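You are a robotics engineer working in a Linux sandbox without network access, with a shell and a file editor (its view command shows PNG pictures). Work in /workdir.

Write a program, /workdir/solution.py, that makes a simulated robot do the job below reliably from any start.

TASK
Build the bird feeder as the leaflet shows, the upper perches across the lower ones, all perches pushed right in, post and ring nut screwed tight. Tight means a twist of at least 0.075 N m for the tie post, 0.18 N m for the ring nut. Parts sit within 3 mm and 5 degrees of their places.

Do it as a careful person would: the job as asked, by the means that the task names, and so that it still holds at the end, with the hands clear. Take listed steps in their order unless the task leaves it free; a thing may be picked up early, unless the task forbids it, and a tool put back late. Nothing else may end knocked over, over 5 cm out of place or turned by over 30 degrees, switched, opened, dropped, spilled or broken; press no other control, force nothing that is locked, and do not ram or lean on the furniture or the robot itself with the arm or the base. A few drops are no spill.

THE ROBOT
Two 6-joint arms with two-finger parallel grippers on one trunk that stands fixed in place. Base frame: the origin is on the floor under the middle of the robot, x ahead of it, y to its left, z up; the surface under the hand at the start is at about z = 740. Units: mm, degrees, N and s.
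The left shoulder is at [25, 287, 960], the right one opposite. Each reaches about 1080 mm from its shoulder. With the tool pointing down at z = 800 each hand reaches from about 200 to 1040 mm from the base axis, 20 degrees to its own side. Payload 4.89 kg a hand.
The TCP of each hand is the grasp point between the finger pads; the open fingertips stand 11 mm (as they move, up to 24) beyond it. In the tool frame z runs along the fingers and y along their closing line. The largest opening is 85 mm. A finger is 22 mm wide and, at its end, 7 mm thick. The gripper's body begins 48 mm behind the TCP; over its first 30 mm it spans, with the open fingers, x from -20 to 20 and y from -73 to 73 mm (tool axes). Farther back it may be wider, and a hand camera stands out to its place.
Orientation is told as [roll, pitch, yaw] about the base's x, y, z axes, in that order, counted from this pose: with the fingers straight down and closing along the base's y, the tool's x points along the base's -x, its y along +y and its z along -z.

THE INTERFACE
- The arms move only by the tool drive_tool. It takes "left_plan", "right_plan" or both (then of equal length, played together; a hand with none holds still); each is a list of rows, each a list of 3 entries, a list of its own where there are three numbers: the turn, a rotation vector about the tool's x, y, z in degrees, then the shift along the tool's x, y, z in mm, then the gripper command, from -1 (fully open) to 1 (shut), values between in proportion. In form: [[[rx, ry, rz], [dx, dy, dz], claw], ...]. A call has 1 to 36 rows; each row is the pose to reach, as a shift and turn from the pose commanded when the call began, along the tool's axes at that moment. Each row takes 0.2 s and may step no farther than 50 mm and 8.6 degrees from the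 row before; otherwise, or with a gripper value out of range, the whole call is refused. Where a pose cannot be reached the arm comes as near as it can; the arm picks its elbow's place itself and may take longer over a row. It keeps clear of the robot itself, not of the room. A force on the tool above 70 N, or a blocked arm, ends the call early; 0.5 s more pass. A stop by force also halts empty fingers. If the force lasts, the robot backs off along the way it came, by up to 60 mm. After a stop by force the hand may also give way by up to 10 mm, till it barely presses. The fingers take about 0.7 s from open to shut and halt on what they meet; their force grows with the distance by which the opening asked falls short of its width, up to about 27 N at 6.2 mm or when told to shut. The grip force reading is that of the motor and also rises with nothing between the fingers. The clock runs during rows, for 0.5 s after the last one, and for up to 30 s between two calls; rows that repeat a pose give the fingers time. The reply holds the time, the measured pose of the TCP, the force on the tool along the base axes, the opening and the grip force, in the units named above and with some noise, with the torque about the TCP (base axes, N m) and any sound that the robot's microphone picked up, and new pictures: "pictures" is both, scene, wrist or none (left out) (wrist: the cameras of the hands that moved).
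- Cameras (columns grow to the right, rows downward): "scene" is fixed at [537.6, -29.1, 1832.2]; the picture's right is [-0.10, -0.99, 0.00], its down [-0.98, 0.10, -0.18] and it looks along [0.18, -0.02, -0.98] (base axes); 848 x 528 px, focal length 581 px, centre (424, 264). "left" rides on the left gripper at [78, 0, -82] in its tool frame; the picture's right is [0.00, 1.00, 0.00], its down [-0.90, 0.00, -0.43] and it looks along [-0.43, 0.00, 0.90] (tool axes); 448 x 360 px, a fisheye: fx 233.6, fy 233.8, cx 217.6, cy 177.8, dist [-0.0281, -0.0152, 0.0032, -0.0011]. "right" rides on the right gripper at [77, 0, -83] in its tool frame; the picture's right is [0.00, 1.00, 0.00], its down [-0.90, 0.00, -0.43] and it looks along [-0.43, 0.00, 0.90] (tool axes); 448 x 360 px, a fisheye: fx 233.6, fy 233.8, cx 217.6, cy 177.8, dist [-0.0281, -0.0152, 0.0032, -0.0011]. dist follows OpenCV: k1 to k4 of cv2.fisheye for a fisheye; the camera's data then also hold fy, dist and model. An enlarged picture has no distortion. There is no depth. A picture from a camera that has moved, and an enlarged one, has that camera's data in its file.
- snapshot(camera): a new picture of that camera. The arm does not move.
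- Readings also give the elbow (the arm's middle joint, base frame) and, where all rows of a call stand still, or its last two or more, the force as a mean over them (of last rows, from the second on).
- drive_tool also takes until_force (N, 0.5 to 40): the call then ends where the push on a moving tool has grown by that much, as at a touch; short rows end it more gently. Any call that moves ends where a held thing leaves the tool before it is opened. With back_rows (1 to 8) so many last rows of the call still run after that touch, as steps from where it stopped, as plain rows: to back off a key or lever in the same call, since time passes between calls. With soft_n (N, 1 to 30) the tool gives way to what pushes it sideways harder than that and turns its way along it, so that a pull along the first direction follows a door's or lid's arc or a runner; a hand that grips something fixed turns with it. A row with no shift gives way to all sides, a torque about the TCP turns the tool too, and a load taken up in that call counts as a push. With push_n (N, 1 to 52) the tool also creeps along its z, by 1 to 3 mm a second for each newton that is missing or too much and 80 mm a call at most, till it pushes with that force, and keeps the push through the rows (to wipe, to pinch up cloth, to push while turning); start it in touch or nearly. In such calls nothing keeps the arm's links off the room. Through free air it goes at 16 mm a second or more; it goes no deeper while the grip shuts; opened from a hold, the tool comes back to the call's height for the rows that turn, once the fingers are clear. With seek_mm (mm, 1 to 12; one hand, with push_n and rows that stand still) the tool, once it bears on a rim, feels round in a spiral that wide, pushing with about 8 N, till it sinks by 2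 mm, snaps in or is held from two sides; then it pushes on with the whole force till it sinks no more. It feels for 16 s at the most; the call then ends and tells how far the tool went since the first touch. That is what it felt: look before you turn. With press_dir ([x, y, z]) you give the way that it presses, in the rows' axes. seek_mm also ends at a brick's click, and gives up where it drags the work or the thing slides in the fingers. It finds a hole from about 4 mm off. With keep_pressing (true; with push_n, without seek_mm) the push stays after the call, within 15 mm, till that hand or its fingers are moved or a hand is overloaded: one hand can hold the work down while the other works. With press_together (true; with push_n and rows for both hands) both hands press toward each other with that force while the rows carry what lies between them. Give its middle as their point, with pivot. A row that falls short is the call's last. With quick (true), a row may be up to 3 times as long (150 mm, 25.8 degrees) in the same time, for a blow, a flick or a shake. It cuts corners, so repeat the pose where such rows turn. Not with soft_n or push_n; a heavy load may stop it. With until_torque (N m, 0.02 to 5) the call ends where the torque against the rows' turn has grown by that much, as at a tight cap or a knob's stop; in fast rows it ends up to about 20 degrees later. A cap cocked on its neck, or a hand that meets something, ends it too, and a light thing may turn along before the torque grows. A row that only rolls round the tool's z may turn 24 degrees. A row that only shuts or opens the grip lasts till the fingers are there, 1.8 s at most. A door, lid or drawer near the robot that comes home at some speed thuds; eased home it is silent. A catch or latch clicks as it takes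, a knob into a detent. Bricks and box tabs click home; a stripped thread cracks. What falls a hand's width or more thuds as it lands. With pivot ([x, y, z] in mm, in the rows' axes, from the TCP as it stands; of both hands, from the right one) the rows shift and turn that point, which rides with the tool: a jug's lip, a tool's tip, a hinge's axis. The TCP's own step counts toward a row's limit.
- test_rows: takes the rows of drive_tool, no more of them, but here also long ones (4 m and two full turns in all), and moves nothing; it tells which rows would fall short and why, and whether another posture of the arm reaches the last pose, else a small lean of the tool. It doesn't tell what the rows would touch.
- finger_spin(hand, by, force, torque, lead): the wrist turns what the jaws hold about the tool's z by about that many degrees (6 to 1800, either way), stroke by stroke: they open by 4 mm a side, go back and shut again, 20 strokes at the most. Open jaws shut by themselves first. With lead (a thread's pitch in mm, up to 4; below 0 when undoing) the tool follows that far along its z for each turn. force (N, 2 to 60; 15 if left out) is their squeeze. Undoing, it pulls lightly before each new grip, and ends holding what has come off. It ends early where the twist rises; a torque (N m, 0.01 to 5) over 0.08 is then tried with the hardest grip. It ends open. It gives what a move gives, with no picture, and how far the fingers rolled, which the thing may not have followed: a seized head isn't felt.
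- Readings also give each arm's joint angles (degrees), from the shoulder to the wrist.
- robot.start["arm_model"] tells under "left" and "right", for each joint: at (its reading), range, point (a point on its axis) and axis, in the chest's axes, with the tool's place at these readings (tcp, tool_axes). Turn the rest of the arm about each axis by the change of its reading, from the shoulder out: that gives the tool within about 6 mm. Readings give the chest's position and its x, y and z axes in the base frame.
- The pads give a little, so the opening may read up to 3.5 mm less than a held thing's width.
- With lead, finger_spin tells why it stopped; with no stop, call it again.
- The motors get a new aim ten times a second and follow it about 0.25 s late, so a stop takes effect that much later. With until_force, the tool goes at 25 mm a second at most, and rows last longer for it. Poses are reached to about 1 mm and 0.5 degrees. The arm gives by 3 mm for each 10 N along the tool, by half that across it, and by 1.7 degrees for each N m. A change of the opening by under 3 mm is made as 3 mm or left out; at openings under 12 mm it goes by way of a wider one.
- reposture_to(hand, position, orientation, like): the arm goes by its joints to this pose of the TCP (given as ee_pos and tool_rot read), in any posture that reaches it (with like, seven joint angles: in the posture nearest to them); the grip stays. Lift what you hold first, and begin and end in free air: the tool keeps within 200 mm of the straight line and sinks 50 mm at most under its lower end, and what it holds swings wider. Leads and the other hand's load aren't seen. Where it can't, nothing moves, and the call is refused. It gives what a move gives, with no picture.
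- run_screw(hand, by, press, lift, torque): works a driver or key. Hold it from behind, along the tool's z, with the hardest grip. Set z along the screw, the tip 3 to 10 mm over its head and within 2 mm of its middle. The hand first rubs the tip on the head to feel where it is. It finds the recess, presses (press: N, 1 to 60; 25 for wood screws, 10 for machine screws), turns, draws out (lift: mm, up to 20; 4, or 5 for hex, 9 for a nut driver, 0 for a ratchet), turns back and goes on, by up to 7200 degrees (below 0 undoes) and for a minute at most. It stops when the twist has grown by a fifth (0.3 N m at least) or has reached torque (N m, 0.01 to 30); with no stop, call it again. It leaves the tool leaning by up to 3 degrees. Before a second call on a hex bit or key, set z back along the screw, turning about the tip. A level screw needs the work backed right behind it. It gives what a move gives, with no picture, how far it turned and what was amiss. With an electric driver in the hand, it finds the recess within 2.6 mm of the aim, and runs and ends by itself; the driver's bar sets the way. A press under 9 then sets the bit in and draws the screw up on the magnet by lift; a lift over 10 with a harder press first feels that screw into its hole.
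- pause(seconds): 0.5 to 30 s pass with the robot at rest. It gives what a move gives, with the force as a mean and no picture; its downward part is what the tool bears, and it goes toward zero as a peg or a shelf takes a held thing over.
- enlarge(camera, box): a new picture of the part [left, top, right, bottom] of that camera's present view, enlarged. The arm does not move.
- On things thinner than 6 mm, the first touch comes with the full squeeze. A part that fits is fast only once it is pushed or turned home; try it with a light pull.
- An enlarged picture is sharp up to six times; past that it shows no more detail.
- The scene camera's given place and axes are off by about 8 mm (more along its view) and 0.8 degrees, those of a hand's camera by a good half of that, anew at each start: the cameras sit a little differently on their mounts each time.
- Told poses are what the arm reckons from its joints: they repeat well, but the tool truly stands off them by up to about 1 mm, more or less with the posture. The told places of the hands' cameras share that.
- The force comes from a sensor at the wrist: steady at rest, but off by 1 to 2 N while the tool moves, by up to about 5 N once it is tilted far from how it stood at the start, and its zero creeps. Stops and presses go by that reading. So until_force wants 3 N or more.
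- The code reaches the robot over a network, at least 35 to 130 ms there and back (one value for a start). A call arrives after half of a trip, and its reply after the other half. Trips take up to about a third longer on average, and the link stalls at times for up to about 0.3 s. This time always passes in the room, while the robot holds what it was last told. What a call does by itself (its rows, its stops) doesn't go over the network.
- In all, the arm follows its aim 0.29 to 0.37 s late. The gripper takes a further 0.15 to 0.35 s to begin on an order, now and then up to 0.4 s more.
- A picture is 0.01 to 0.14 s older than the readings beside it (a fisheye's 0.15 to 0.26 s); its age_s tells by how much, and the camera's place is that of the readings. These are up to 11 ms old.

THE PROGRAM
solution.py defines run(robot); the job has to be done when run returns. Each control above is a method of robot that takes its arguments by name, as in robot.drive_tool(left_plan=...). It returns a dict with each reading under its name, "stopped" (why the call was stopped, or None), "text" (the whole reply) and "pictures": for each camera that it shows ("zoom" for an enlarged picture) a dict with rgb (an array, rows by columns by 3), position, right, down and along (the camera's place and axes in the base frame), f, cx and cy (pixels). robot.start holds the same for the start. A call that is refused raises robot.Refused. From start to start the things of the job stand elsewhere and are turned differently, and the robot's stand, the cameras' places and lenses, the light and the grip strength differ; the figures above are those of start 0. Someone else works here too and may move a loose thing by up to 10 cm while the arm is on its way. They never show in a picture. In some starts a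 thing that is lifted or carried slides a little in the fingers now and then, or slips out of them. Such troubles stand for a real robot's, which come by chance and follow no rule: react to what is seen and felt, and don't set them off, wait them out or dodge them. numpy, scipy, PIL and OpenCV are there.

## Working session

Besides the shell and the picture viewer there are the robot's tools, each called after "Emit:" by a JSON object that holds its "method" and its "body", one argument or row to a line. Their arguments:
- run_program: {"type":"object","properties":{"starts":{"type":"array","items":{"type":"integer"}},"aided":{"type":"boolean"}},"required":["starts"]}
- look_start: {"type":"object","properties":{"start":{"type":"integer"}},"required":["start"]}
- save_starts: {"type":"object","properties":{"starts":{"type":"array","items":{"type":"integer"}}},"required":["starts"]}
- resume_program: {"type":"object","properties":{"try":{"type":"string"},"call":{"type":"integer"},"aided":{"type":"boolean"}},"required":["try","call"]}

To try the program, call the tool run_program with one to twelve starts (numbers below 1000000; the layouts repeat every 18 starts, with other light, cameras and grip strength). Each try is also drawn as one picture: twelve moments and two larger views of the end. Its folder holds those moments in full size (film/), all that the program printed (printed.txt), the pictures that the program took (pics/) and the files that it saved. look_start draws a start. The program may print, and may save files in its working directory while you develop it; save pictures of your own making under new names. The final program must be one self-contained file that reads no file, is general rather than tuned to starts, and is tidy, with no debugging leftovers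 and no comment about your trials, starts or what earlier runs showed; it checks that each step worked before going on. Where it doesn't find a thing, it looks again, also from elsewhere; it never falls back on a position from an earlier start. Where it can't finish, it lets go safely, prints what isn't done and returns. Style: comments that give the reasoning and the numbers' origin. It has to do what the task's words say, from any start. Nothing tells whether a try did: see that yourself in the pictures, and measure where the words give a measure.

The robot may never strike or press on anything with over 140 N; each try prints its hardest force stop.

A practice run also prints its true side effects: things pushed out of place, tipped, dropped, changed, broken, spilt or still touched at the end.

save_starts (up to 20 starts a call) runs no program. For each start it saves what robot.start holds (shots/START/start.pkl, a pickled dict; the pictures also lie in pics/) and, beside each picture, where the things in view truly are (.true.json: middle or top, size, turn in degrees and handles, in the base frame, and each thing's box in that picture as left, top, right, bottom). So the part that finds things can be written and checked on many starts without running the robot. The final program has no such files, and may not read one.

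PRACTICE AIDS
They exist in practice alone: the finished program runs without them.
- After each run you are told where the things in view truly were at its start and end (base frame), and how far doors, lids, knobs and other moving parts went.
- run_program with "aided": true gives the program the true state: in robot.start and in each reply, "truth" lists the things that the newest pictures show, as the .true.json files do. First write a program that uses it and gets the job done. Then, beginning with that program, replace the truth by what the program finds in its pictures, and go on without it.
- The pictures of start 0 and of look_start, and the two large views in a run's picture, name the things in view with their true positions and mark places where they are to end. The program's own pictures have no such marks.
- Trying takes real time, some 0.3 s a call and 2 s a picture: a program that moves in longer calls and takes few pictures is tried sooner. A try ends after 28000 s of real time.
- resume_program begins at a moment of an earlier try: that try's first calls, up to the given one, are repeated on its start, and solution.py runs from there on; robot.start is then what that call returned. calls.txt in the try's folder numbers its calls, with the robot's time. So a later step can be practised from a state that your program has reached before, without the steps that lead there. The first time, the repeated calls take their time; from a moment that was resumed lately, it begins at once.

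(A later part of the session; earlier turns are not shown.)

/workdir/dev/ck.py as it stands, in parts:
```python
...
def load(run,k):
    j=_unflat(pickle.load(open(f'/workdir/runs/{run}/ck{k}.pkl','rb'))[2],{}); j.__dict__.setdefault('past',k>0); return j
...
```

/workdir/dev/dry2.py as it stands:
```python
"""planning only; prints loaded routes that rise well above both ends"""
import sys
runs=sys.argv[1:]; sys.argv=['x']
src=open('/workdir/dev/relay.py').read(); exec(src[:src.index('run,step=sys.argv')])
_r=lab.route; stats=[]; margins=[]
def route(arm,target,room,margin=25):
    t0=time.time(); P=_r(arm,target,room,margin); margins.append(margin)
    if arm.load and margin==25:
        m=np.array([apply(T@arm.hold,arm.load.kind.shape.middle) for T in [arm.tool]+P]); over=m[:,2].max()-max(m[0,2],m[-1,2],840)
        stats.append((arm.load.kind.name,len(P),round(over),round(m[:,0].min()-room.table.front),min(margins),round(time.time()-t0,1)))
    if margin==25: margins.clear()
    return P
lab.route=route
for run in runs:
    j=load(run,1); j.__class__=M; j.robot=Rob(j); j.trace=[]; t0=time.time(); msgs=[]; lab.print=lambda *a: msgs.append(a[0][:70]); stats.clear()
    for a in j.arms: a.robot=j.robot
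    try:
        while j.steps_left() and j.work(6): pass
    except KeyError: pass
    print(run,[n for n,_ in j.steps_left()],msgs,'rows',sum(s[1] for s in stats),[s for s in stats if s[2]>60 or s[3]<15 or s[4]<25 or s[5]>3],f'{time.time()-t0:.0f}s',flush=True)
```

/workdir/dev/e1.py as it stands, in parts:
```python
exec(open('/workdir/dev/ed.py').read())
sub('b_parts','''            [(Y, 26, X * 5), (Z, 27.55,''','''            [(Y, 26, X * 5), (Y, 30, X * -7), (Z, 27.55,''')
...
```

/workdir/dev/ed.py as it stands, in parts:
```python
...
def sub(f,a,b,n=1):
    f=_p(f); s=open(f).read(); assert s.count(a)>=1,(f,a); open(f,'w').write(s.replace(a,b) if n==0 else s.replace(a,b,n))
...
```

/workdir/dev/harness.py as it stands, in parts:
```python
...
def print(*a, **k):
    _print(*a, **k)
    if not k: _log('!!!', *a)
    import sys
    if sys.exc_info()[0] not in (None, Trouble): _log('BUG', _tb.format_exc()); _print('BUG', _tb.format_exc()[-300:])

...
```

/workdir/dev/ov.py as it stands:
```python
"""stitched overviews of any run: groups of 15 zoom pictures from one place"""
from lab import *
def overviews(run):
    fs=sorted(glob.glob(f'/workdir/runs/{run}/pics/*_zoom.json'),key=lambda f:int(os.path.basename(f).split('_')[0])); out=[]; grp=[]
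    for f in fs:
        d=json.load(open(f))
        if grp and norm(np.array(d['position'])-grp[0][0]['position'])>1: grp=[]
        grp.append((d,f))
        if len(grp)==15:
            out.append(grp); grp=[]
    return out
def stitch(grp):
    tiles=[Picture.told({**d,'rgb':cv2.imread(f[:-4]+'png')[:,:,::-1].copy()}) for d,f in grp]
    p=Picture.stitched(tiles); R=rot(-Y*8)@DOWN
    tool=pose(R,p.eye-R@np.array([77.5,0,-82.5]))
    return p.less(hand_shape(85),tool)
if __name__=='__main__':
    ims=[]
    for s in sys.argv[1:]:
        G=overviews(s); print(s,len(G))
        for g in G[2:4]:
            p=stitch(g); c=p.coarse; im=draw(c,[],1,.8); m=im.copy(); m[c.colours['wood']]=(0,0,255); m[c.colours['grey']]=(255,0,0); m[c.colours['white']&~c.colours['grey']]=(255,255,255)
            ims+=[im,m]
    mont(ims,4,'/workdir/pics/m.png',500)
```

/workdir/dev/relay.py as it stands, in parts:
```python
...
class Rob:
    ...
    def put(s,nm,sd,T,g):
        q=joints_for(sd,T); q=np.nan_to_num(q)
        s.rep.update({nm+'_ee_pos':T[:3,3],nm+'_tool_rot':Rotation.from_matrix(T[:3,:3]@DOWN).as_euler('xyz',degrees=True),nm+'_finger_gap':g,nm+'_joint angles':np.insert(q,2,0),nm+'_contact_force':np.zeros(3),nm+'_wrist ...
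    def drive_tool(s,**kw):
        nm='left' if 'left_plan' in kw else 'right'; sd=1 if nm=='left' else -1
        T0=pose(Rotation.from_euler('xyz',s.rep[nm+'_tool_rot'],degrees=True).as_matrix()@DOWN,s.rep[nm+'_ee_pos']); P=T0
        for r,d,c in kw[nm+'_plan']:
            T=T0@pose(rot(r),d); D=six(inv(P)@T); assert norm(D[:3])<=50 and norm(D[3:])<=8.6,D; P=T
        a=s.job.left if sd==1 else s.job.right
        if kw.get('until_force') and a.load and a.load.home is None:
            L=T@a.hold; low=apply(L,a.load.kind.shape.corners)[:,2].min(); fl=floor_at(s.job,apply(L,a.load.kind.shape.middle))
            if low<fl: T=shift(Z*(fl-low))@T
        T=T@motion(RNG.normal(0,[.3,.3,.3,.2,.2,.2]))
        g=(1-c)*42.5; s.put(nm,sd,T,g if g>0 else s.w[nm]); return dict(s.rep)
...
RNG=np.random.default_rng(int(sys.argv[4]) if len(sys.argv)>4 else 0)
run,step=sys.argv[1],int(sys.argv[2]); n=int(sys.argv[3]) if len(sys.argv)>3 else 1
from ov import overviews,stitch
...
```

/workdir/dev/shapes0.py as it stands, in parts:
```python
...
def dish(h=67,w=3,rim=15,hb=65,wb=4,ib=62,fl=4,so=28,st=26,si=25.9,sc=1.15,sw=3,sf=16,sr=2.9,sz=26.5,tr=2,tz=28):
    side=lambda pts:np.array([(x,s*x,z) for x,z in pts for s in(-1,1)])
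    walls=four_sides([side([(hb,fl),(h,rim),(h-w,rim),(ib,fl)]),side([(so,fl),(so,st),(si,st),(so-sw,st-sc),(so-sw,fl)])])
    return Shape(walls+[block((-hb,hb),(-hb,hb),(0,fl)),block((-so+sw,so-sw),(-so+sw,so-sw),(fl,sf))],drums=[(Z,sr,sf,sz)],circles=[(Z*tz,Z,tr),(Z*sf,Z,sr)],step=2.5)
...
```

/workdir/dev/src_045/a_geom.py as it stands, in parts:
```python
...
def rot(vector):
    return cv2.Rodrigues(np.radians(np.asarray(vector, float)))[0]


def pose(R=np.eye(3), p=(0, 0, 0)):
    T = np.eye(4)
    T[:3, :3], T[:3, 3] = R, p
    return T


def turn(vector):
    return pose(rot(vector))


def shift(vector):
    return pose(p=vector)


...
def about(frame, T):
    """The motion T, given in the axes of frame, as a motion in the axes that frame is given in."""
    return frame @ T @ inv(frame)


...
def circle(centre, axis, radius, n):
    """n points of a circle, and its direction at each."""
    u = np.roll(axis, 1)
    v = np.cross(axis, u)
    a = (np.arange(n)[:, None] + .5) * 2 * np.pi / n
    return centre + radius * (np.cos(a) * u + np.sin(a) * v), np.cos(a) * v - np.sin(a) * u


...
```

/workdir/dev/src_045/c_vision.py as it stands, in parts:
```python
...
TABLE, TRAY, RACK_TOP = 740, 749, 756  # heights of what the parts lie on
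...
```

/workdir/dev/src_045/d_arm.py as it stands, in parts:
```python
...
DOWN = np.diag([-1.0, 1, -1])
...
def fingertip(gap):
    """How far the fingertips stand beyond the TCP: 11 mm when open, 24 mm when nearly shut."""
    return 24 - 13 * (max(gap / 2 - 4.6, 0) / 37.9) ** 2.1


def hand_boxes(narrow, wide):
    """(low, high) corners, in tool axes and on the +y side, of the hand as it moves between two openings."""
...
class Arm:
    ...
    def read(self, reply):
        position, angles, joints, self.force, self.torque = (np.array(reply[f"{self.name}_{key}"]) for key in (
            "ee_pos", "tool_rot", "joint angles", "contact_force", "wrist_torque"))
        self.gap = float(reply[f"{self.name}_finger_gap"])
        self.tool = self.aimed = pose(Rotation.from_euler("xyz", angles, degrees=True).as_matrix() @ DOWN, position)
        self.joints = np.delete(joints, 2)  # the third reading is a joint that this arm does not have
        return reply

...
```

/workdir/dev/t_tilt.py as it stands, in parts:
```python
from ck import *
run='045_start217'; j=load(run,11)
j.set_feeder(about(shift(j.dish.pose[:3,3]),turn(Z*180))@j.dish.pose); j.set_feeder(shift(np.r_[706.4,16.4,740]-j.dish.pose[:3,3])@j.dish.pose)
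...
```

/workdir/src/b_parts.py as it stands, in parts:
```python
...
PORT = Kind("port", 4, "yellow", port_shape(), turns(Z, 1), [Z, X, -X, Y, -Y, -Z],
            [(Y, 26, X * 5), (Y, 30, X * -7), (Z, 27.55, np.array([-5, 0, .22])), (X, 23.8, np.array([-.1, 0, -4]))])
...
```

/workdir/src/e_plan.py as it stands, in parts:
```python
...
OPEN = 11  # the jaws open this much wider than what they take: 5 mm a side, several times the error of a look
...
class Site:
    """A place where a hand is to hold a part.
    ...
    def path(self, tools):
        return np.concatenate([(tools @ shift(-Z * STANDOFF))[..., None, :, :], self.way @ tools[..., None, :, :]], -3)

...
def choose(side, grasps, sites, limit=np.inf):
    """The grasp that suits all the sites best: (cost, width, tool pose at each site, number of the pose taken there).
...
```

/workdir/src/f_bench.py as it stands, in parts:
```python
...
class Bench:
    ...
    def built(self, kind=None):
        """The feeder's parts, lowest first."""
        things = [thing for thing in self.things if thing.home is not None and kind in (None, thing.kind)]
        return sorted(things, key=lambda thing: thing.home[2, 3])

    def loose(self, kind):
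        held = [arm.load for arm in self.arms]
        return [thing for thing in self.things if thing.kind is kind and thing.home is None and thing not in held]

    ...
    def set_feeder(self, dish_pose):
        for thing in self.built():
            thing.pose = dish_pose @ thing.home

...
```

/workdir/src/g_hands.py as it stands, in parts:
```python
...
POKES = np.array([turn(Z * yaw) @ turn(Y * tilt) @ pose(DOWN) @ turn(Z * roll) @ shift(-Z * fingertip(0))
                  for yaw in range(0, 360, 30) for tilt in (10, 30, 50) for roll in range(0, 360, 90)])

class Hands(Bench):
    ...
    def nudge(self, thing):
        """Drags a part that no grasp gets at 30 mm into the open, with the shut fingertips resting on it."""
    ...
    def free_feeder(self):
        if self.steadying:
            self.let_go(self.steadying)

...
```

View /workdir/runs/046_start213/film.png

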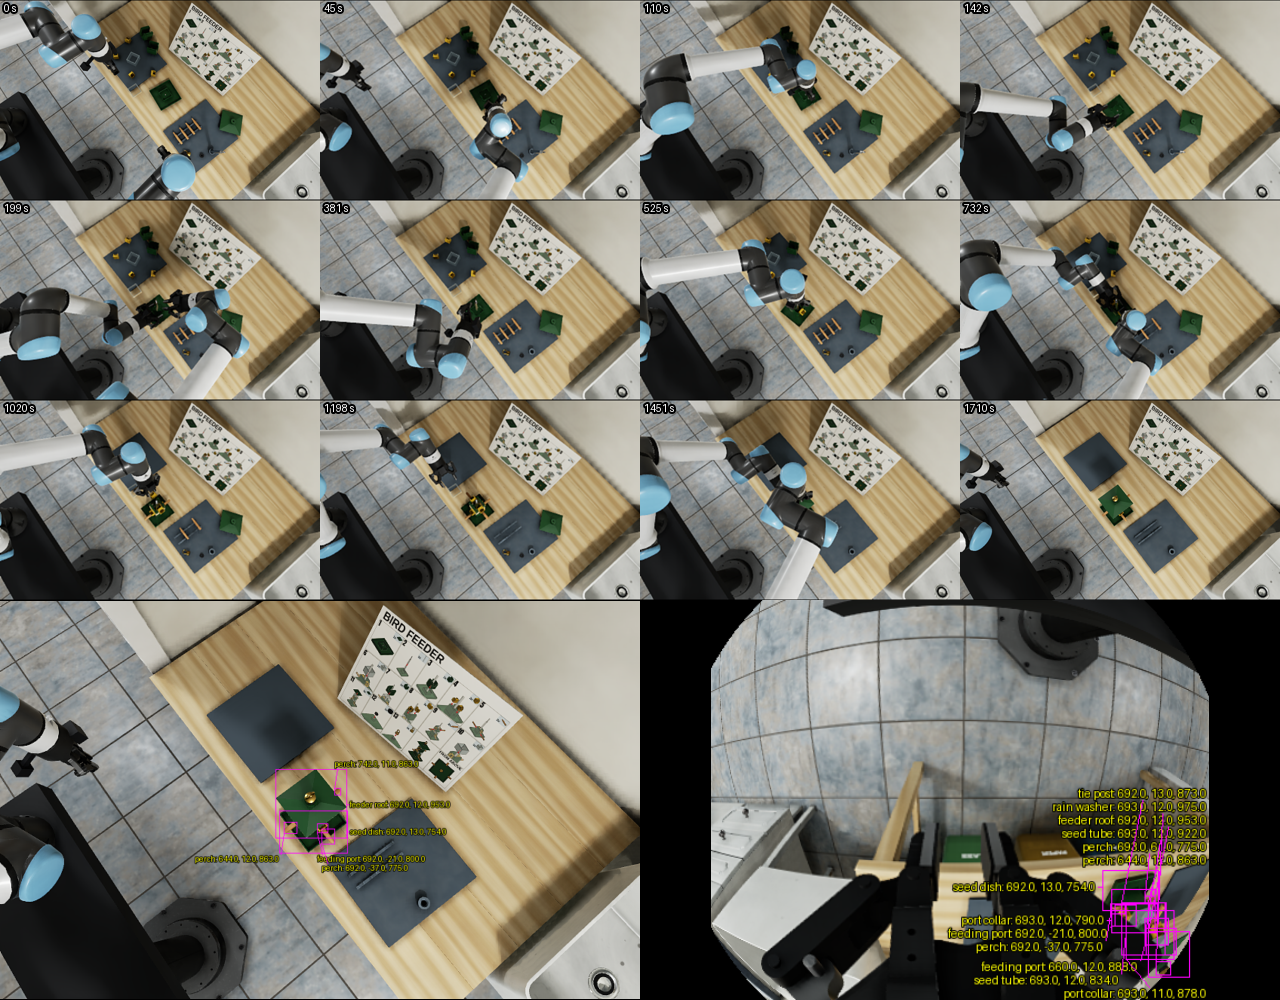

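```bash
cd /workdir/dev; cat > t_nudge.py <<'EOF'
import sys; sys.argv=['x']
src=open('/workdir/dev/relay.py').read(); exec(src[:src.index('run,step=sys.argv')])
j=load('045_start217',11); j.__class__=M; j.robot=Rob(j); j.trace=[]
for a in j.arms: a.robot=j.robot; j.robot.w[a.name]=0
if j.steadying: j.free_feeder()
j.set_feeder(about(shift(j.dish.pose[:3,3]),turn(Z*180))@j.dish.pose); j.set_feeder(shift(np.r_[706.4,16.4,740]-j.dish.pose[:3,3])@j.dish.pose)
port=j.loose(PORT)[0]; R=rot(-Y*29)@rot(Z*0)
port.pose=pose(R,np.array([752,38,762.])-R@PORT.shape.middle)
d=j.robot.drive_tool
def dd(**k):
    r=d(**k); nm='left' if 'left_plan' in k else 'right'; print(nm,len(k[nm+'_plan']),{a:b for a,b in k.items() if 'plan' not in a},np.round(r[nm+'_ee_pos']),np.round(r[nm+'_tool_rot'])); return r
j.robot.drive_tool=dd
t0=time.time(); j.nudge(port); print('done',time.time()-t0)
EOF
python3 t_nudge.py 2>&1 | tail -20
```

```text
done 0.5138492584228516
```

```bash
cd /workdir/dev; timeout 200 python3 dry2.py 045_start212 2>&1 | tail -3; cd ..; sed -n 335,401p src/h_job.py; cat src/i_run.py
```

```text
045_start212 [] [] rows 390 [('port', 35, 75, 59, 25, 0.3)] 62s

    def steps_left(self):
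        """(name, action) of the steps that are still to do, in the leaflet's order."""
        steps = [(DISH, 0, self.set_dish), (POST, 0, self.fit_post)]
        for storey in (0, 1):
            steps += [(kind, storey, partial(action, storey)) for kind, action in (
                (COLLAR, self.fit_collar), (PORT, self.fit_port), (PORT, self.fit_port),
                (PERCH, self.fit_perch), (PERCH, self.fit_perch), (TUBE, self.fit_tube))]
        steps += [(ROOF, 1, self.fit_roof), (WASHER, 1, self.fit_washer), (NUT, 1, self.fit_nut)]
        left = [] if self.past else [("first look", self.first_look)]
        done = [(thing.kind, thing.home[2, 3] > STOREY) for thing in self.built() if thing.done]
        for k, (kind, storey, action) in enumerate(steps):
            if (kind, storey) in done:
                done.remove((kind, storey))
            else:
                number = sum(step[0] is kind for step in steps[:k + 1])
                left.append((kind.name + (f" {number}" if kind.count > 1 else ""), action))
        return left + [("last look at the perches", self.mind_perches)] * (not self.minded)

    def recover(self):
        """After trouble: empties the hands and looks over the table again."""
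        slipped_in = False
        for arm in self.arms:
            arm.read(self.robot.pause(seconds=.5))
            if arm.load and arm.is_empty:
                # If it slipped over its place it may have fallen in, which the check has to tell first.
                slipped_in = arm.goal is not None and norm((arm.load.pose - self.dish.pose @ arm.goal)[:2, 3]) < 20
                if slipped_in:
                    self.build_in(arm)
                else:
                    self.lose(arm.load)
                    self.let_go(arm)
        self.free_feeder()
        for arm in self.arms:
            if arm.load:
                # Left in the hand it would be carried off the table, and a new grip may be a better one.
                self.lay(arm)
        if self.past and not slipped_in:
            self.survey()

    def finish(self):
        """Leaves the hands empty and clear of the work."""
        self.free_feeder()
        for arm in self.arms:
            if arm.load:
                arm.feel(shift(Z * (TABLE - arm.load.lowest)) @ arm.tool, 4, 5)
                self.let_go(arm)
        if self.table:
            for arm in self.arms:
                self.travel(arm, parking(arm))

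    def work(self, rounds=14):
        """Does the next step; tells whether it got done in so many rounds."""
        name, troubled = self.steps_left()[0][0], False
        self.laid, self.viewed, self.surveys = [], [], 0
        for _ in range(rounds):
            try:
                if troubled:
                    self.recover()
                troubled = False
                self.steps_left()[0][1]()
            except Exception as trouble:  # also a refused call, or a picture that the reckoning breaks down on
                print(f"{name}: {trouble}")
                troubled = True
            if name not in dict(self.steps_left()):
                return True
        return False
def run(robot):
    job = Job(robot)
    while job.steps_left() and job.work():
        pass
    try:
        job.finish()
    except Exception as trouble:
        print(f"clearing the hands: {trouble}")
    left = [name for name, _ in job.steps_left()]
    print("Not done: " + ", ".join(left) if left else "The feeder is built.")
```

```bash
cd /workdir; sed -n '/^class Site/,/^def route/p' src/e_plan.py | head -120; cd dev; cat >> t_nudge.py <<'EOF'
cloud, middle = port.cloud, port.middle
top = cloud[cloud[:, 2] > cloud[:, 2].max() - 4].mean(0); print('top',top,'dish',j.dish.middle,[ (t.kind.name,t.middle.round()) for t in j.built()])
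for arm in j.arms:
    room=j.room(arm,[port])
    tall = cKDTree(room.points[room.points[:, 2] > middle[2], :2])
    way = max(circle(0, Z, 30, 12)[0], key=lambda way: min(tall.query((middle + way)[:2])[0], (middle + way)[0] - j.table.front))
    print(arm.name,way.round())
    for ways in ([0],[0,.5],[0,.5,1]):
        p=choose(arm.side,(POKES,*np.zeros((2,len(POKES)))),[Site([shift(top)],[shift(way*s) for s in ways],room,TABLE)])
        print(ways,p and p[0])
EOF
python3 t_nudge.py | tail -12
```

```text
class Site:
    """A place where a hand is to hold a part.

    poses: the part's poses to choose from. way: motions that the held part goes through, the first being none.
    floor: how low a finger may go. extra(tools): a further cost, if any. bias: a cost for each of the poses.
    """

    def __init__(self, poses, way, room, floor=TRAY, extra=None, bias=0):
        self.poses, self.way, self.room = np.array(poses), np.array(way), room
        self.floor, self.extra, self.bias = floor, extra, bias

    def path(self, tools):
        return np.concatenate([(tools @ shift(-Z * STANDOFF))[..., None, :, :], self.way @ tools[..., None, :, :]], -3)

    def strain(self, side, holds, widths, wanted=True):
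        """For each wanted hold and each pose, the part of the cost that is quick to reckon: reach, joint limits, height."""
        cost = np.full((len(holds), len(self.poses)), np.inf)
        downward = holds[:, :3, 2] @ self.poses[:, 2, :3].T < -.2
        for width in np.unique(widths):
            pairs = np.argwhere(downward & (wanted & (widths == width))[:, None])
            for first in range(0, len(pairs), 10000):  # in batches, as there may be millions
                g, v = pairs[first:first + 10000].T
                tools = self.poses[v] @ holds[g]
                low = (tools[:, 2, :3] @ box_corners(hand_boxes(width, width + OPEN)).T).min(1) + tools[:, 2, 3]
                g, v, tools, low = (column[low > self.floor + 1] for column in (g, v, tools, low))
                q = joints_for(side, self.path(tools))
                c = (np.maximum(1 - np.minimum(q - LOWEST, HIGHEST - q) / 18, 0) ** 2).sum(2).max(1) * 2
                c += np.maximum(TRAY + 2.5 - low, 0) / 2 + (1 + tools[:, 2, 2]) ** 2 * 2 + np.abs(q[:, 1, 5]) / 600
                c += self.extra(tools) if self.extra else 0
                cost[g, v] = np.where(np.abs(np.diff(q, axis=1)).max((1, 2)) < 100, c, np.inf)
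        return cost + self.bias

    def crowding(self, side, tool, width, least=1):
        """The rest of the cost: it rises as hand or arm come within 8 mm of anything, and they have to keep the least."""
        path = self.path(tool)
        empty, holding = swept(hand_boxes(width, width + OPEN)), hand_boxes(width, width)
        # The palm and the camera are known less well than the fingers, and move more when the tool turns.
        for boxes in (empty, holding):
            boxes[3:] += np.array([[-2], [2]]) * (1 + least)
        slack = self.room.arm_slack(forward(side, joints_for(side, path))[1].reshape(-1, 3), 30) / 3
        for k, T in enumerate(path[1:]):
            if slack > least:
                slack = min(slack, self.room.hand_slack(T, holding if k else empty, 8))
        return (8 - min(slack, 8)) ** 2 / 12 if slack > least else np.inf


def choose(side, grasps, sites, limit=np.inf):
    """The grasp that suits all the sites best: (cost, width, tool pose at each site, number of the pose taken there).

    None if there is none under the limit. Clearances are slow to reckon, so only the front runner's are.
    """
    holds, widths, poor = grasps
    costs, total = [], poor
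    for site in sites:
        costs.append(site.strain(side, holds, widths, total < limit))
        total = total + costs[-1].min(1)
    done = [np.zeros(cost.shape, bool) for cost in costs]
    for _ in range(8000):
        g = total.argmin()
        if not total[g] < limit:
            break
        taken = [int(cost[g].argmin()) for cost in costs]
        tools = [site.poses[v] @ holds[g] for site, v in zip(sites, taken)]
        open_ = [s for s, v in enumerate(taken) if not done[s][g, v]]
        if not open_:
            return float(total[g]), float(widths[g]), tools, taken
        s, v = open_[0], taken[open_[0]]
        done[s][g, v] = True
        # A grasp is chosen with a mm to spare, so that it still serves when it has turned out a little otherwise.
        costs[s][g, v] += sites[s].crowding(side, tools[s], widths[g], int(len(holds) > 1))
        total[g] = poor[g] + sum(cost[g].min() for cost in costs)
    return None


def handiness(side, grasps, site, poses):
    """For each pose in which a part might lie in the open, the cost of taking it from there to a site."""
    holds, widths, poor = grasps
    strains = site.strain(side, holds, widths)
    costs = poor + strains.min(1)
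    for g in np.flatnonzero(np.isfinite(costs)):
        costs[g] += site.crowding(side, site.poses[strains[g].argmin()] @ holds[g], widths[g])

    def cramped(tools):
        balls = forward(side, joints_for(side, lying.path(tools)))[1]
        return np.where(np.minimum(balls[..., 2] - TRAY, site.room.table.off_ends(balls)).min((1, 2)) > BALL + 12, 0, np.inf)

    best, lying = np.argsort(costs)[:150], Site(poses, [np.eye(4)], None, extra=cramped)
    return (costs[best, None] + lying.strain(side, holds[best], widths[best])).min(0)


def route(arm, target, room, margin=25):
done 0.5215725898742676
top [749.91  38.09 774.28] dish [706.39  16.4  754.  ] [('dish', array([706.,  16., 754.])), ('post', array([706.,  16., 873.])), ('collar', array([706.,  16., 790.])), ('perch', array([657.,  17., 774.])), ('perch', array([755.,  16., 774.])), ('port', array([673.,  17., 800.])), ('port', array([739.,  16., 800.])), ('tube', array([706.,  16., 834.])), ('collar', array([706.,  16., 878.])), ('port', array([706., -17., 888.]))]
left [21. 21.  0.]
[0] None
[0, 0.5] None
[0, 0.5, 1] None
right [21. 21.  0.]
[0] None
[0, 0.5] None
[0, 0.5, 1] None
```

```bash
cd /workdir/dev; cat >> t_nudge.py <<'EOF'
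P2=np.array([turn(Z * yaw) @ turn(Y * tilt) @ pose(DOWN) @ turn(Z * roll) @ shift(-Z * fingertip(0)) for yaw in range(0, 360, 15) for tilt in (10, 25,40, 55,70) for roll in range(0, 360, 90)])
print(hand_boxes(0,OPEN).round(1).tolist(),OPEN,fingertip(0))
for arm in j.arms:
    room=j.room(arm,[port])
    for d in (0,3,6):
        p=choose(arm.side,(P2,*np.zeros((2,len(P2)))),[Site([shift(top+[0,d,d/2])],[shift(way*s) for s in (0,.5,1)],room,TABLE)])
        print(arm.name,d,p and (p[0],p[2][0][:3,2].round(2)))
EOF
python3 t_nudge.py | tail -7
```

```text
[[[-11.0, 0.0, -13.5], [11.0, 13.0, 24.0]], [[-8.0, 7.0, -13.5], [8.0, 20.5, 12.0]], [[-19.5, 1.5, -36.0], [19.5, 36.5, -14.5]], [[-20.0, -75.0, -85.0], [20.0, 62.5, -48.0]], [[-38.0, -38.0, -142.0], [38.0, 38.0, -78.0]], [[-59.0, -20.0, -126.0], [-37.0, 20.0, -78.0]], [[37.0, -21.0, -125.0], [111.0, 21.0, -69.0]]] 11 24.0
left 0 (3.967892580423058, array([-0.  , -0.82, -0.57]))
left 3 (2.860146746365091, array([-0.21, -0.79, -0.57]))
left 6 (1.7177941906495593, array([-0.  , -0.82, -0.57]))
right 0 None
right 3 None
right 6 None
```

```bash
cd /workdir/dev; python3 - <<'EOF'
exec(open('/workdir/dev/ed.py').read())
s=open('/workdir/src/g_hands.py').read()
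if 'for tilt in (10, 30, 50)' in s:
    sub('g_hands','for yaw in range(0, 360, 30) for tilt in (10, 30, 50) for roll in range(0, 360, 90)])','for yaw in range(0, 360, 15) for tilt in range(10, 71, 15) for roll in range(0, 360, 90)])')
EOF
grep -n -A1 "^POKES" ../src/g_hands.py; python3 t_nudge.py 2>&1 | head -12; cd ..; python3 build.py; wc solution.py; python3 -m pyflakes solution.py 2>&1 | head; grep -n "open(\|pickle\|truth\|imwrite" solution.py; ls runs | tail -2
```

```text
11:POKES = np.array([turn(Z * yaw) @ turn(Y * tilt) @ pose(DOWN) @ turn(Z * roll) @ shift(-Z * fingertip(0))
12-                  for yaw in range(0, 360, 15) for tilt in range(10, 71, 15) for roll in range(0, 360, 90)])
left 1 {} [709.  83. 964.] [  0. -15. -91.]
left 23 {} [750. 111. 825.] [-55.  -0.   0.]
left 26 {'until_force': 4} [751.  53. 785.] [-55.  -0.   0.]
left 12 {'push_n': 5, 'press_dir': [0.00018806888314460432, 0.8176833573155483, 0.5756682132958777]} [772.  75. 785.] [-55.  -0.   0.]
left 9 {} [771. 128. 822.] [-55.  -0.   0.]
done 0.639378547668457
top [749.91  38.09 774.28] dish [706.39  16.4  754.  ] [('dish', array([706.,  16., 754.])), ('post', array([706.,  16., 873.])), ('collar', array([706.,  16., 790.])), ('perch', array([657.,  17., 774.])), ('perch', array([755.,  16., 774.])), ('port', array([673.,  17., 800.])), ('port', array([739.,  16., 800.])), ('tube', array([706.,  16., 834.])), ('collar', array([706.,  16., 878.])), ('port', array([706., -17., 888.]))]
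left [21. 21.  0.]
[0] 3.965413824850722
[0, 0.5] 3.9663576737121558
[0, 0.5, 1] 3.967892580423058
right [21. 21.  0.]
  2420  17594 133394 solution.py
python3.13: No module named pyflakes
045_start217
046_start213
```

```bash
cd /workdir; cp -r src dev/src_047; cp solution.py dev/final_047.py; md5sum solution.py
```

```text
672e459bf69edbd8dd597e8b978621b0  solution.py
```

Emit:
{"method": "run_program", "body": {
  "starts": [218,219,220,221,222]
}}

```text
start 218: the program ran to its end; ended at 2164 s after 1242 calls; force stops 0; side effects: bf port1 on the floor; picture: runs/047_start218/film.png
truly, at the start (base frame, mm): seed dish middle [777.0, -8.0, 754.0], turned -57.0 degrees; port collar middle [889.0, 382.0, 781.0], turned 89.0 degrees; feeding port middle [826.0, 309.0, 763.0], turned 51.0 degrees; perch middle [670.0, -218.0, 762.0], turned -90.0 degrees; feeding port middle [666.0, 387.0, 763.0], turned -159.0 degrees; perch middle [712.0, -218.0, 762.0], turned -90.0 degrees; seed tube middle [764.0, 288.0, 769.0], turned 102.0 degrees; port collar middle [900.0, 287.0, 781.0], turned 37.0 degrees; feeding port middle [671.0, 232.0, 763.0], turned 92.0 degrees; perch middle [754.0, -218.0, 762.0], turned -90.0 degrees; feeding port middle [711.0, 173.0, 763.0], turned -174.0 degrees; perch middle [796.0, -218.0, 762.0], turned -90.0 degrees; seed tube middle [818.0, 184.0, 769.0], turned -64.0 degrees; feeder roof middle [884.0, -348.0, 767.0], turned -104.0 degrees; rain washer middle [636.0, -322.0, 753.0], turned -115.0 degrees; tie post middle [770.0, -378.0, 866.0], turned -90.0 degrees
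truly, at the end (base frame, mm): seed dish middle [706.0, -15.0, 754.0], turned 0.0 degrees; port collar middle [706.0, -15.0, 790.0], turned 180.0 degrees; feeding port middle [705.0, -48.0, 888.0], turned -90.0 degrees; perch middle [755.0, -15.0, 775.0], turned 0.0 degrees; feeding port middle [587.0, 220.0, 12.0], turned 104.0 degrees; perch middle [657.0, -14.0, 775.0], turned 179.0 degrees; seed tube middle [706.0, -15.0, 834.0], turned 180.0 degrees; port collar middle [706.0, -14.0, 878.0], turned 89.0 degrees; feeding port middle [673.0, -14.0, 800.0], turned 180.0 degrees; perch middle [754.0, -218.0, 762.0], turned -90.0 degrees; feeding port middle [739.0, -15.0, 800.0], turned 0.0 degrees; perch middle [796.0, -218.0, 762.0], turned -90.0 degrees; seed tube middle [818.0, 184.0, 769.0], turned -64.0 degrees; feeder roof middle [884.0, -348.0, 767.0], turned -104.0 degrees; rain washer middle [636.0, -322.0, 753.0], turned -115.0 degrees; tie post middle [706.0, -15.0, 873.0], turned 91.0 degrees
dish: the jaws shut to 4 mm on a part of 56 mm
port 4: the port slipped out of the left hand
port 4: a port is not to be found
port 4: a port is not to be found
port 4: a port is not to be found
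port 4: a port is not where it was
port 4: a port is not where it was
port 4: a port is not to be found
port 4: a port is not to be found
port 4: a port is not to be found
port 4: the jaws shut to 0 mm on a part of 24 mm
port 4: a port is not to be found
Not done: port 4, perch 3, perch 4, tube 2, roof, washer, ring nut, last look at the perches

start 219: the program ran to its end; ended at 1780 s after 657 calls; force stops 0; side effects: none; picture: runs/047_start219/film.png
truly, at the start (base frame, mm): seed dish middle [805.0, 1.0, 754.0], turned -91.0 degrees; port collar middle [926.0, 395.0, 776.0], turned 50.0 degrees; feeding port middle [686.0, 369.0, 763.0], turned -108.0 degrees; perch middle [667.0, -194.0, 762.0], turned -84.0 degrees; feeding port middle [755.0, 207.0, 763.0], turned -26.0 degrees; perch middle [709.0, -190.0, 762.0], turned -84.0 degrees; seed tube middle [744.0, 306.0, 769.0], turned -94.0 degrees; port collar middle [932.0, 210.0, 777.0], turned -13.0 degrees; feeding port middle [642.0, 290.0, 763.0], turned 81.0 degrees; perch middle [751.0, -185.0, 762.0], turned -84.0 degrees; feeding port middle [671.0, 410.0, 763.0], turned 92.0 degrees; perch middle [793.0, -181.0, 762.0], turned -84.0 degrees; seed tube middle [662.0, 127.0, 760.0], turned -171.0 degrees; feeder roof middle [911.0, -270.0, 767.0], turned -160.0 degrees; rain washer middle [717.0, -332.0, 753.0], turned 76.0 degrees; tie post middle [784.0, -342.0, 866.0], turned -84.0 degrees
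truly, at the end (base frame, mm): seed dish middle [699.0, -6.0, 754.0], turned 90.0 degrees; port collar middle [700.0, -5.0, 878.0], turned -89.0 degrees; feeding port middle [701.0, -38.0, 888.0], turned -89.0 degrees; perch middle [701.0, -54.0, 863.0], turned -88.0 degrees; feeding port middle [700.0, 28.0, 888.0], turned 91.0 degrees; perch middle [699.0, 44.0, 863.0], turned 92.0 degrees; seed tube middle [700.0, -5.0, 834.0], turned -180.0 degrees; port collar middle [700.0, -5.0, 790.0], turned -180.0 degrees; feeding port middle [733.0, -5.0, 800.0], turned 0.0 degrees; perch middle [650.0, -6.0, 775.0], turned -179.0 degrees; feeding port middle [667.0, -6.0, 800.0], turned -180.0 degrees; perch middle [749.0, -4.0, 775.0], turned 1.0 degrees; seed tube middle [700.0, -5.0, 922.0], turned -179.0 degrees; feeder roof middle [700.0, -6.0, 953.0], turned -179.0 degrees; rain washer middle [700.0, -6.0, 975.0], turned 175.0 degrees; tie post middle [699.0, -6.0, 873.0], turned -112.0 degrees
port 3: the port slipped out of the left hand
The feeder is built.

start 220: the program ran to its end; ended at 1741 s after 756 calls; force stops 0; side effects: none; picture: runs/047_start220/film.png
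truly, at the start (base frame, mm): seed dish middle [791.0, 7.0, 754.0], turned -73.0 degrees; port collar middle [956.0, 430.0, 772.0], turned 99.0 degrees; feeding port middle [789.0, 361.0, 763.0], turned 67.0 degrees; perch middle [663.0, -172.0, 762.0], turned -90.0 degrees; feeding port middle [652.0, 308.0, 763.0], turned -135.0 degrees; perch middle [705.0, -172.0, 762.0], turned -90.0 degrees; seed tube middle [759.0, 432.0, 769.0], turned -145.0 degrees; port collar middle [922.0, 254.0, 778.0], turned -179.0 degrees; feeding port middle [681.0, 253.0, 763.0], turned -61.0 degrees; perch middle [747.0, -172.0, 762.0], turned -90.0 degrees; feeding port middle [828.0, 270.0, 763.0], turned -114.0 degrees; perch middle [789.0, -173.0, 762.0], turned -90.0 degrees; seed tube middle [755.0, 242.0, 769.0], turned 21.0 degrees; feeder roof middle [916.0, -293.0, 767.0], turned -173.0 degrees; rain washer middle [662.0, -346.0, 753.0], turned -77.0 degrees; tie post middle [762.0, -332.0, 866.0], turned -90.0 degrees
truly, at the end (base frame, mm): seed dish middle [688.0, 14.0, 754.0], turned 90.0 degrees; port collar middle [686.0, 14.0, 878.0], turned 90.0 degrees; feeding port middle [686.0, 47.0, 888.0], turned 90.0 degrees; perch middle [687.0, 63.0, 863.0], turned 89.0 degrees; feeding port middle [720.0, 13.0, 800.0], turned 0.0 degrees; perch middle [638.0, 14.0, 775.0], turned 180.0 degrees; seed tube middle [687.0, 14.0, 834.0], turned 90.0 degrees; port collar middle [687.0, 14.0, 790.0], turned 0.0 degrees; feeding port middle [686.0, -20.0, 888.0], turned -90.0 degrees; perch middle [736.0, 13.0, 775.0], turned -1.0 degrees; feeding port middle [654.0, 14.0, 800.0], turned 180.0 degrees; perch middle [686.0, -36.0, 863.0], turned -89.0 degrees; seed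 tube middle [687.0, 13.0, 922.0], turned -1.0 degrees; feeder roof middle [687.0, 13.0, 953.0], turned 179.0 degrees; rain washer middle [687.0, 13.0, 975.0], turned 13.0 degrees; tie post middle [688.0, 14.0, 873.0], turned 160.0 degrees
collar 2: the collar slipped out of the left hand
collar 2: the collar slipped out of the left hand
collar 2: the collar slipped out of the left hand
The feeder is built.

start 221: the program ran to its end; ended at 1642 s after 627 calls; force stops 0; side effects: none; picture: runs/047_start221/film.png
truly, at the start (base frame, mm): seed dish middle [795.0, -15.0, 754.0], turned -114.0 degrees; port collar middle [839.0, 302.0, 781.0], turned 157.0 degrees; feeding port middle [647.0, 288.0, 763.0], turned -6.0 degrees; perch middle [670.0, -218.0, 762.0], turned -90.0 degrees; feeding port middle [764.0, 382.0, 763.0], turned -33.0 degrees; perch middle [712.0, -218.0, 762.0], turned -90.0 degrees; seed tube middle [672.0, 388.0, 769.0], turned -18.0 degrees; port collar middle [879.0, 168.0, 781.0], turned 40.0 degrees; feeding port middle [705.0, 209.0, 763.0], turned 27.0 degrees; perch middle [754.0, -218.0, 762.0], turned -90.0 degrees; feeding port middle [776.0, 178.0, 763.0], turned 24.0 degrees; perch middle [796.0, -218.0, 762.0], turned -90.0 degrees; seed tube middle [658.0, 87.0, 760.0], turned 176.0 degrees; feeder roof middle [911.0, -324.0, 767.0], turned -33.0 degrees; rain washer middle [709.0, -296.0, 753.0], turned 81.0 degrees; tie post middle [770.0, -378.0, 866.0], turned -90.0 degrees
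truly, at the end (base frame, mm): seed dish middle [777.0, -35.0, 754.0], turned 90.0 degrees; port collar middle [778.0, -33.0, 878.0], turned 90.0 degrees; feeding port middle [778.0, -67.0, 888.0], turned -90.0 degrees; perch middle [826.0, -35.0, 775.0], turned -1.0 degrees; feeding port middle [810.0, -35.0, 800.0], turned 0.0 degrees; perch middle [728.0, -34.0, 775.0], turned -179.0 degrees; seed tube middle [777.0, -34.0, 834.0], turned -90.0 degrees; port collar middle [777.0, -34.0, 790.0], turned 180.0 degrees; feeding port middle [778.0, 0.0, 888.0], turned 90.0 degrees; perch middle [777.0, 15.0, 863.0], turned 91.0 degrees; feeding port middle [744.0, -34.0, 800.0], turned 180.0 degrees; perch middle [778.0, -82.0, 863.0], turned -89.0 degrees; seed tube middle [778.0, -34.0, 922.0], turned 180.0 degrees; feeder roof middle [778.0, -34.0, 953.0], turned 0.0 degrees; rain washer middle [777.0, -35.0, 975.0], turned 50.0 degrees; tie post middle [777.0, -35.0, 873.0], turned -180.0 degrees
port 1: the jaws shut to 0 mm on a part of 26 mm
The feeder is built.

start 222: the program ran to its end; ended at 1559 s after 586 calls; force stops 0; side effects: none; picture: runs/047_start222/film.png
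truly, at the start (base frame, mm): seed dish middle [874.0, -126.0, 754.0], turned -97.0 degrees; port collar middle [910.0, 232.0, 781.0], turned -67.0 degrees; feeding port middle [761.0, 290.0, 763.0], turned -128.0 degrees; perch middle [721.0, -337.0, 762.0], turned -87.0 degrees; feeding port middle [844.0, 19.0, 754.0], turned -100.0 degrees; perch middle [763.0, -334.0, 762.0], turned -87.0 degrees; seed tube middle [801.0, 154.0, 769.0], turned -156.0 degrees; port collar middle [963.0, 59.0, 776.0], turned 79.0 degrees; feeding port middle [833.0, 271.0, 763.0], turned 22.0 degrees; perch middle [805.0, -332.0, 762.0], turned -87.0 degrees; feeding port middle [699.0, 214.0, 763.0], turned -114.0 degrees; perch middle [847.0, -330.0, 762.0], turned -87.0 degrees; seed tube middle [703.0, 64.0, 769.0], turned -132.0 degrees; feeder roof middle [983.0, -424.0, 767.0], turned -16.0 degrees; rain washer middle [788.0, -478.0, 753.0], turned 112.0 degrees; tie post middle [830.0, -490.0, 866.0], turned -87.0 degrees
truly, at the end (base frame, mm): seed dish middle [712.0, -113.0, 754.0], turned 180.0 degrees; port collar middle [712.0, -113.0, 878.0], turned 90.0 degrees; feeding port middle [679.0, -113.0, 800.0], turned 180.0 degrees; perch middle [761.0, -113.0, 775.0], turned 1.0 degrees; feeding port middle [712.0, -146.0, 888.0], turned -90.0 degrees; perch middle [712.0, -64.0, 863.0], turned 90.0 degrees; seed tube middle [712.0, -113.0, 922.0], turned 180.0 degrees; port collar middle [712.0, -113.0, 790.0], turned 0.0 degrees; feeding port middle [711.0, -79.0, 888.0], turned 90.0 degrees; perch middle [713.0, -161.0, 863.0], turned -89.0 degrees; feeding port middle [745.0, -113.0, 800.0], turned 0.0 degrees; perch middle [663.0, -113.0, 775.0], turned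 -179.0 degrees; seed tube middle [712.0, -113.0, 834.0], turned 180.0 degrees; feeder roof middle [712.0, -113.0, 953.0], turned 0.0 degrees; rain washer middle [712.0, -113.0, 975.0], turned 141.0 degrees; tie post middle [712.0, -113.0, 873.0], turned -26.0 degrees
The feeder is built.
```

```bash
cd /workdir; ls runs | tail -7; md5sum solution.py; ls runs/047_start218 runs/047_start218/film; sed -n 1,5p runs/047_start218/calls.txt; wc -l runs/047_start218/calls.txt
```

```text
045_start217
046_start213
047_start218
047_start219
047_start220
047_start221
047_start222
672e459bf69edbd8dd597e8b978621b0  solution.py
runs/047_start218:
calls.txt
film
film.png
pics
printed.txt
solution.py

runs/047_start218/film:
00_0s.png
01_47s.png
02_129s.png
03_189s.png
04_350s.png
05_492s.png
06_758s.png
07_1044s.png
08_1290s.png
09_1507s.png
10_1862s.png
11_2164s.png
1 1.9 s drive_tool
2 1.9 s enlarge
3 2.0 s enlarge
4 2.0 s enlarge
5 2.0 s enlarge
1242 runs/047_start218/calls.txt
```

View /workdir/runs/047_start218/film.png

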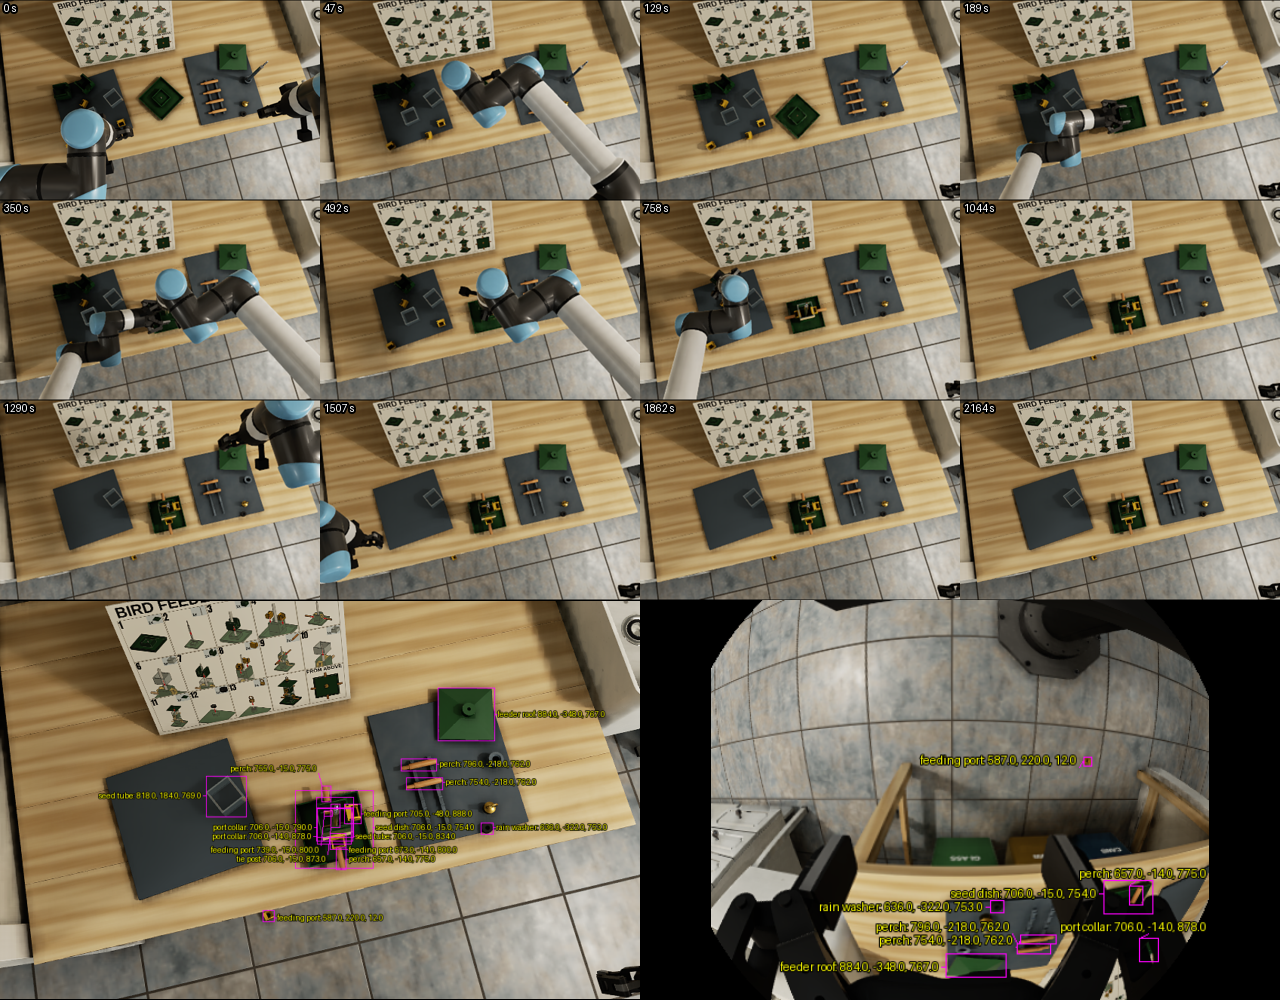

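```bash
cd /workdir; awk '$2>740 && $2<900' runs/047_start218/calls.txt | tr '\n' ';' | sed 's/ s / /g; s/drive_tool/d/g; s/enlarge/E/g' | cut -c1-1500; echo; cd dev; python3 - <<'EOF'
import glob,json,os,numpy as np
run='047_start218'
calls=[l.split() for l in open(f'/workdir/runs/{run}/calls.txt')]; E=[c for c in calls if c[-1]=='enlarge']
fs=sorted(glob.glob(f'/workdir/runs/{run}/pics/*_zoom.json'),key=lambda f:int(os.path.basename(f).split('_')[0])); print(len(E),len(fs))
last=None
for c,f in zip(E,fs):
    if 690<float(c[1])<860:
        d=json.load(open(f)); p=np.round(d['position']).tolist()
        if p!=last: print(c[0],c[1],os.path.basename(f),p,np.round(d['along'],2).tolist())
        last=p
EOF
```

```text
347 747.6 d;348 747.7 E;349 748.1 E;350 749.4 d;351 753.1 d;352 755.2 d;353 757.7 d;354 762.4 d;355 762.4 E;356 763.8 E;357 765.1 d;358 765.2 E;359 766.4 d;360 773.0 d;361 773.1 E;362 774.8 E;363 776.1 d;364 779.5 d;365 780.5 d;366 783.0 d;367 783.0 E;368 783.4 E;369 789.2 d;370 794.8 d;371 794.8 E;372 796.2 d;373 800.0 d;374 801.3 d;375 803.4 d;376 810.3 d;377 812.9 d;378 814.2 d;379 816.7 d;380 816.7 E;381 819.7 d;382 825.2 d;383 830.4 d;384 830.4 E;385 833.5 d;386 837.4 d;387 838.9 d;388 841.4 d;389 846.6 d;390 846.7 E;391 847.8 E;392 848.1 E;393 849.4 d;394 855.5 d;395 856.5 d;396 859.0 d;397 859.0 E;398 859.4 E;399 864.7 d;400 870.3 d;401 870.4 E;402 871.7 d;403 875.6 d;404 877.1 d;405 879.2 d;406 885.4 d;407 886.7 d;408 889.4 d;409 890.6 d;410 893.1 d;411 893.2 E;412 899.9 d;

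675 675
322 694.8 360_zoom.json [463.0, -65.0, 861.0] [0.94, 0.0, -0.34]
326 705.2 364_zoom.json [605.0, 250.0, 835.0] [0.92, 0.19, -0.33]
333 719.8 372_zoom.json [590.0, -11.0, 1046.0] [0.94, 0.0, -0.34]
336 721.7 375_zoom.json [588.0, -12.0, 1034.0] [0.94, 0.01, -0.33]
339 730.8 378_zoom.json [590.0, -12.0, 866.0] [0.94, 0.01, -0.33]
345 739.7 384_zoom.json [543.0, -13.0, 898.0] [0.94, 0.01, -0.33]
348 747.7 387_zoom.json [774.0, 186.0, 899.0] [0.66, 0.5, -0.56]
355 762.4 395_zoom.json [576.0, -14.0, 1096.0] [0.82, 0.01, -0.57]
358 765.2 398_zoom.json [576.0, -11.0, 1086.0] [0.83, -0.01, -0.56]
361 773.1 401_zoom.json [576.0, -10.0, 950.0] [0.82, -0.01, -0.57]
367 783.0 407_zoom.json [544.0, -10.0, 992.0] [0.83, -0.01, -0.56]
371 794.8 411_zoom.json [633.0, -30.0, 1094.0] [0.42, 0.11, -0.9]
380 816.7 421_zoom.json [686.0, 59.0, 1092.0] [0.11, -0.42, -0.9]
384 830.4 425_zoom.json [907.0, 409.0, 902.0] [-0.41, -0.51, -0.76]
390 846.7 432_zoom.json [706.0, 130.0, 1003.0] [-0.0, -0.64, -0.76]
397 859.0 439_zoom.json [701.0, 149.0, 1023.0] [0.02, -0.65, -0.76]
```

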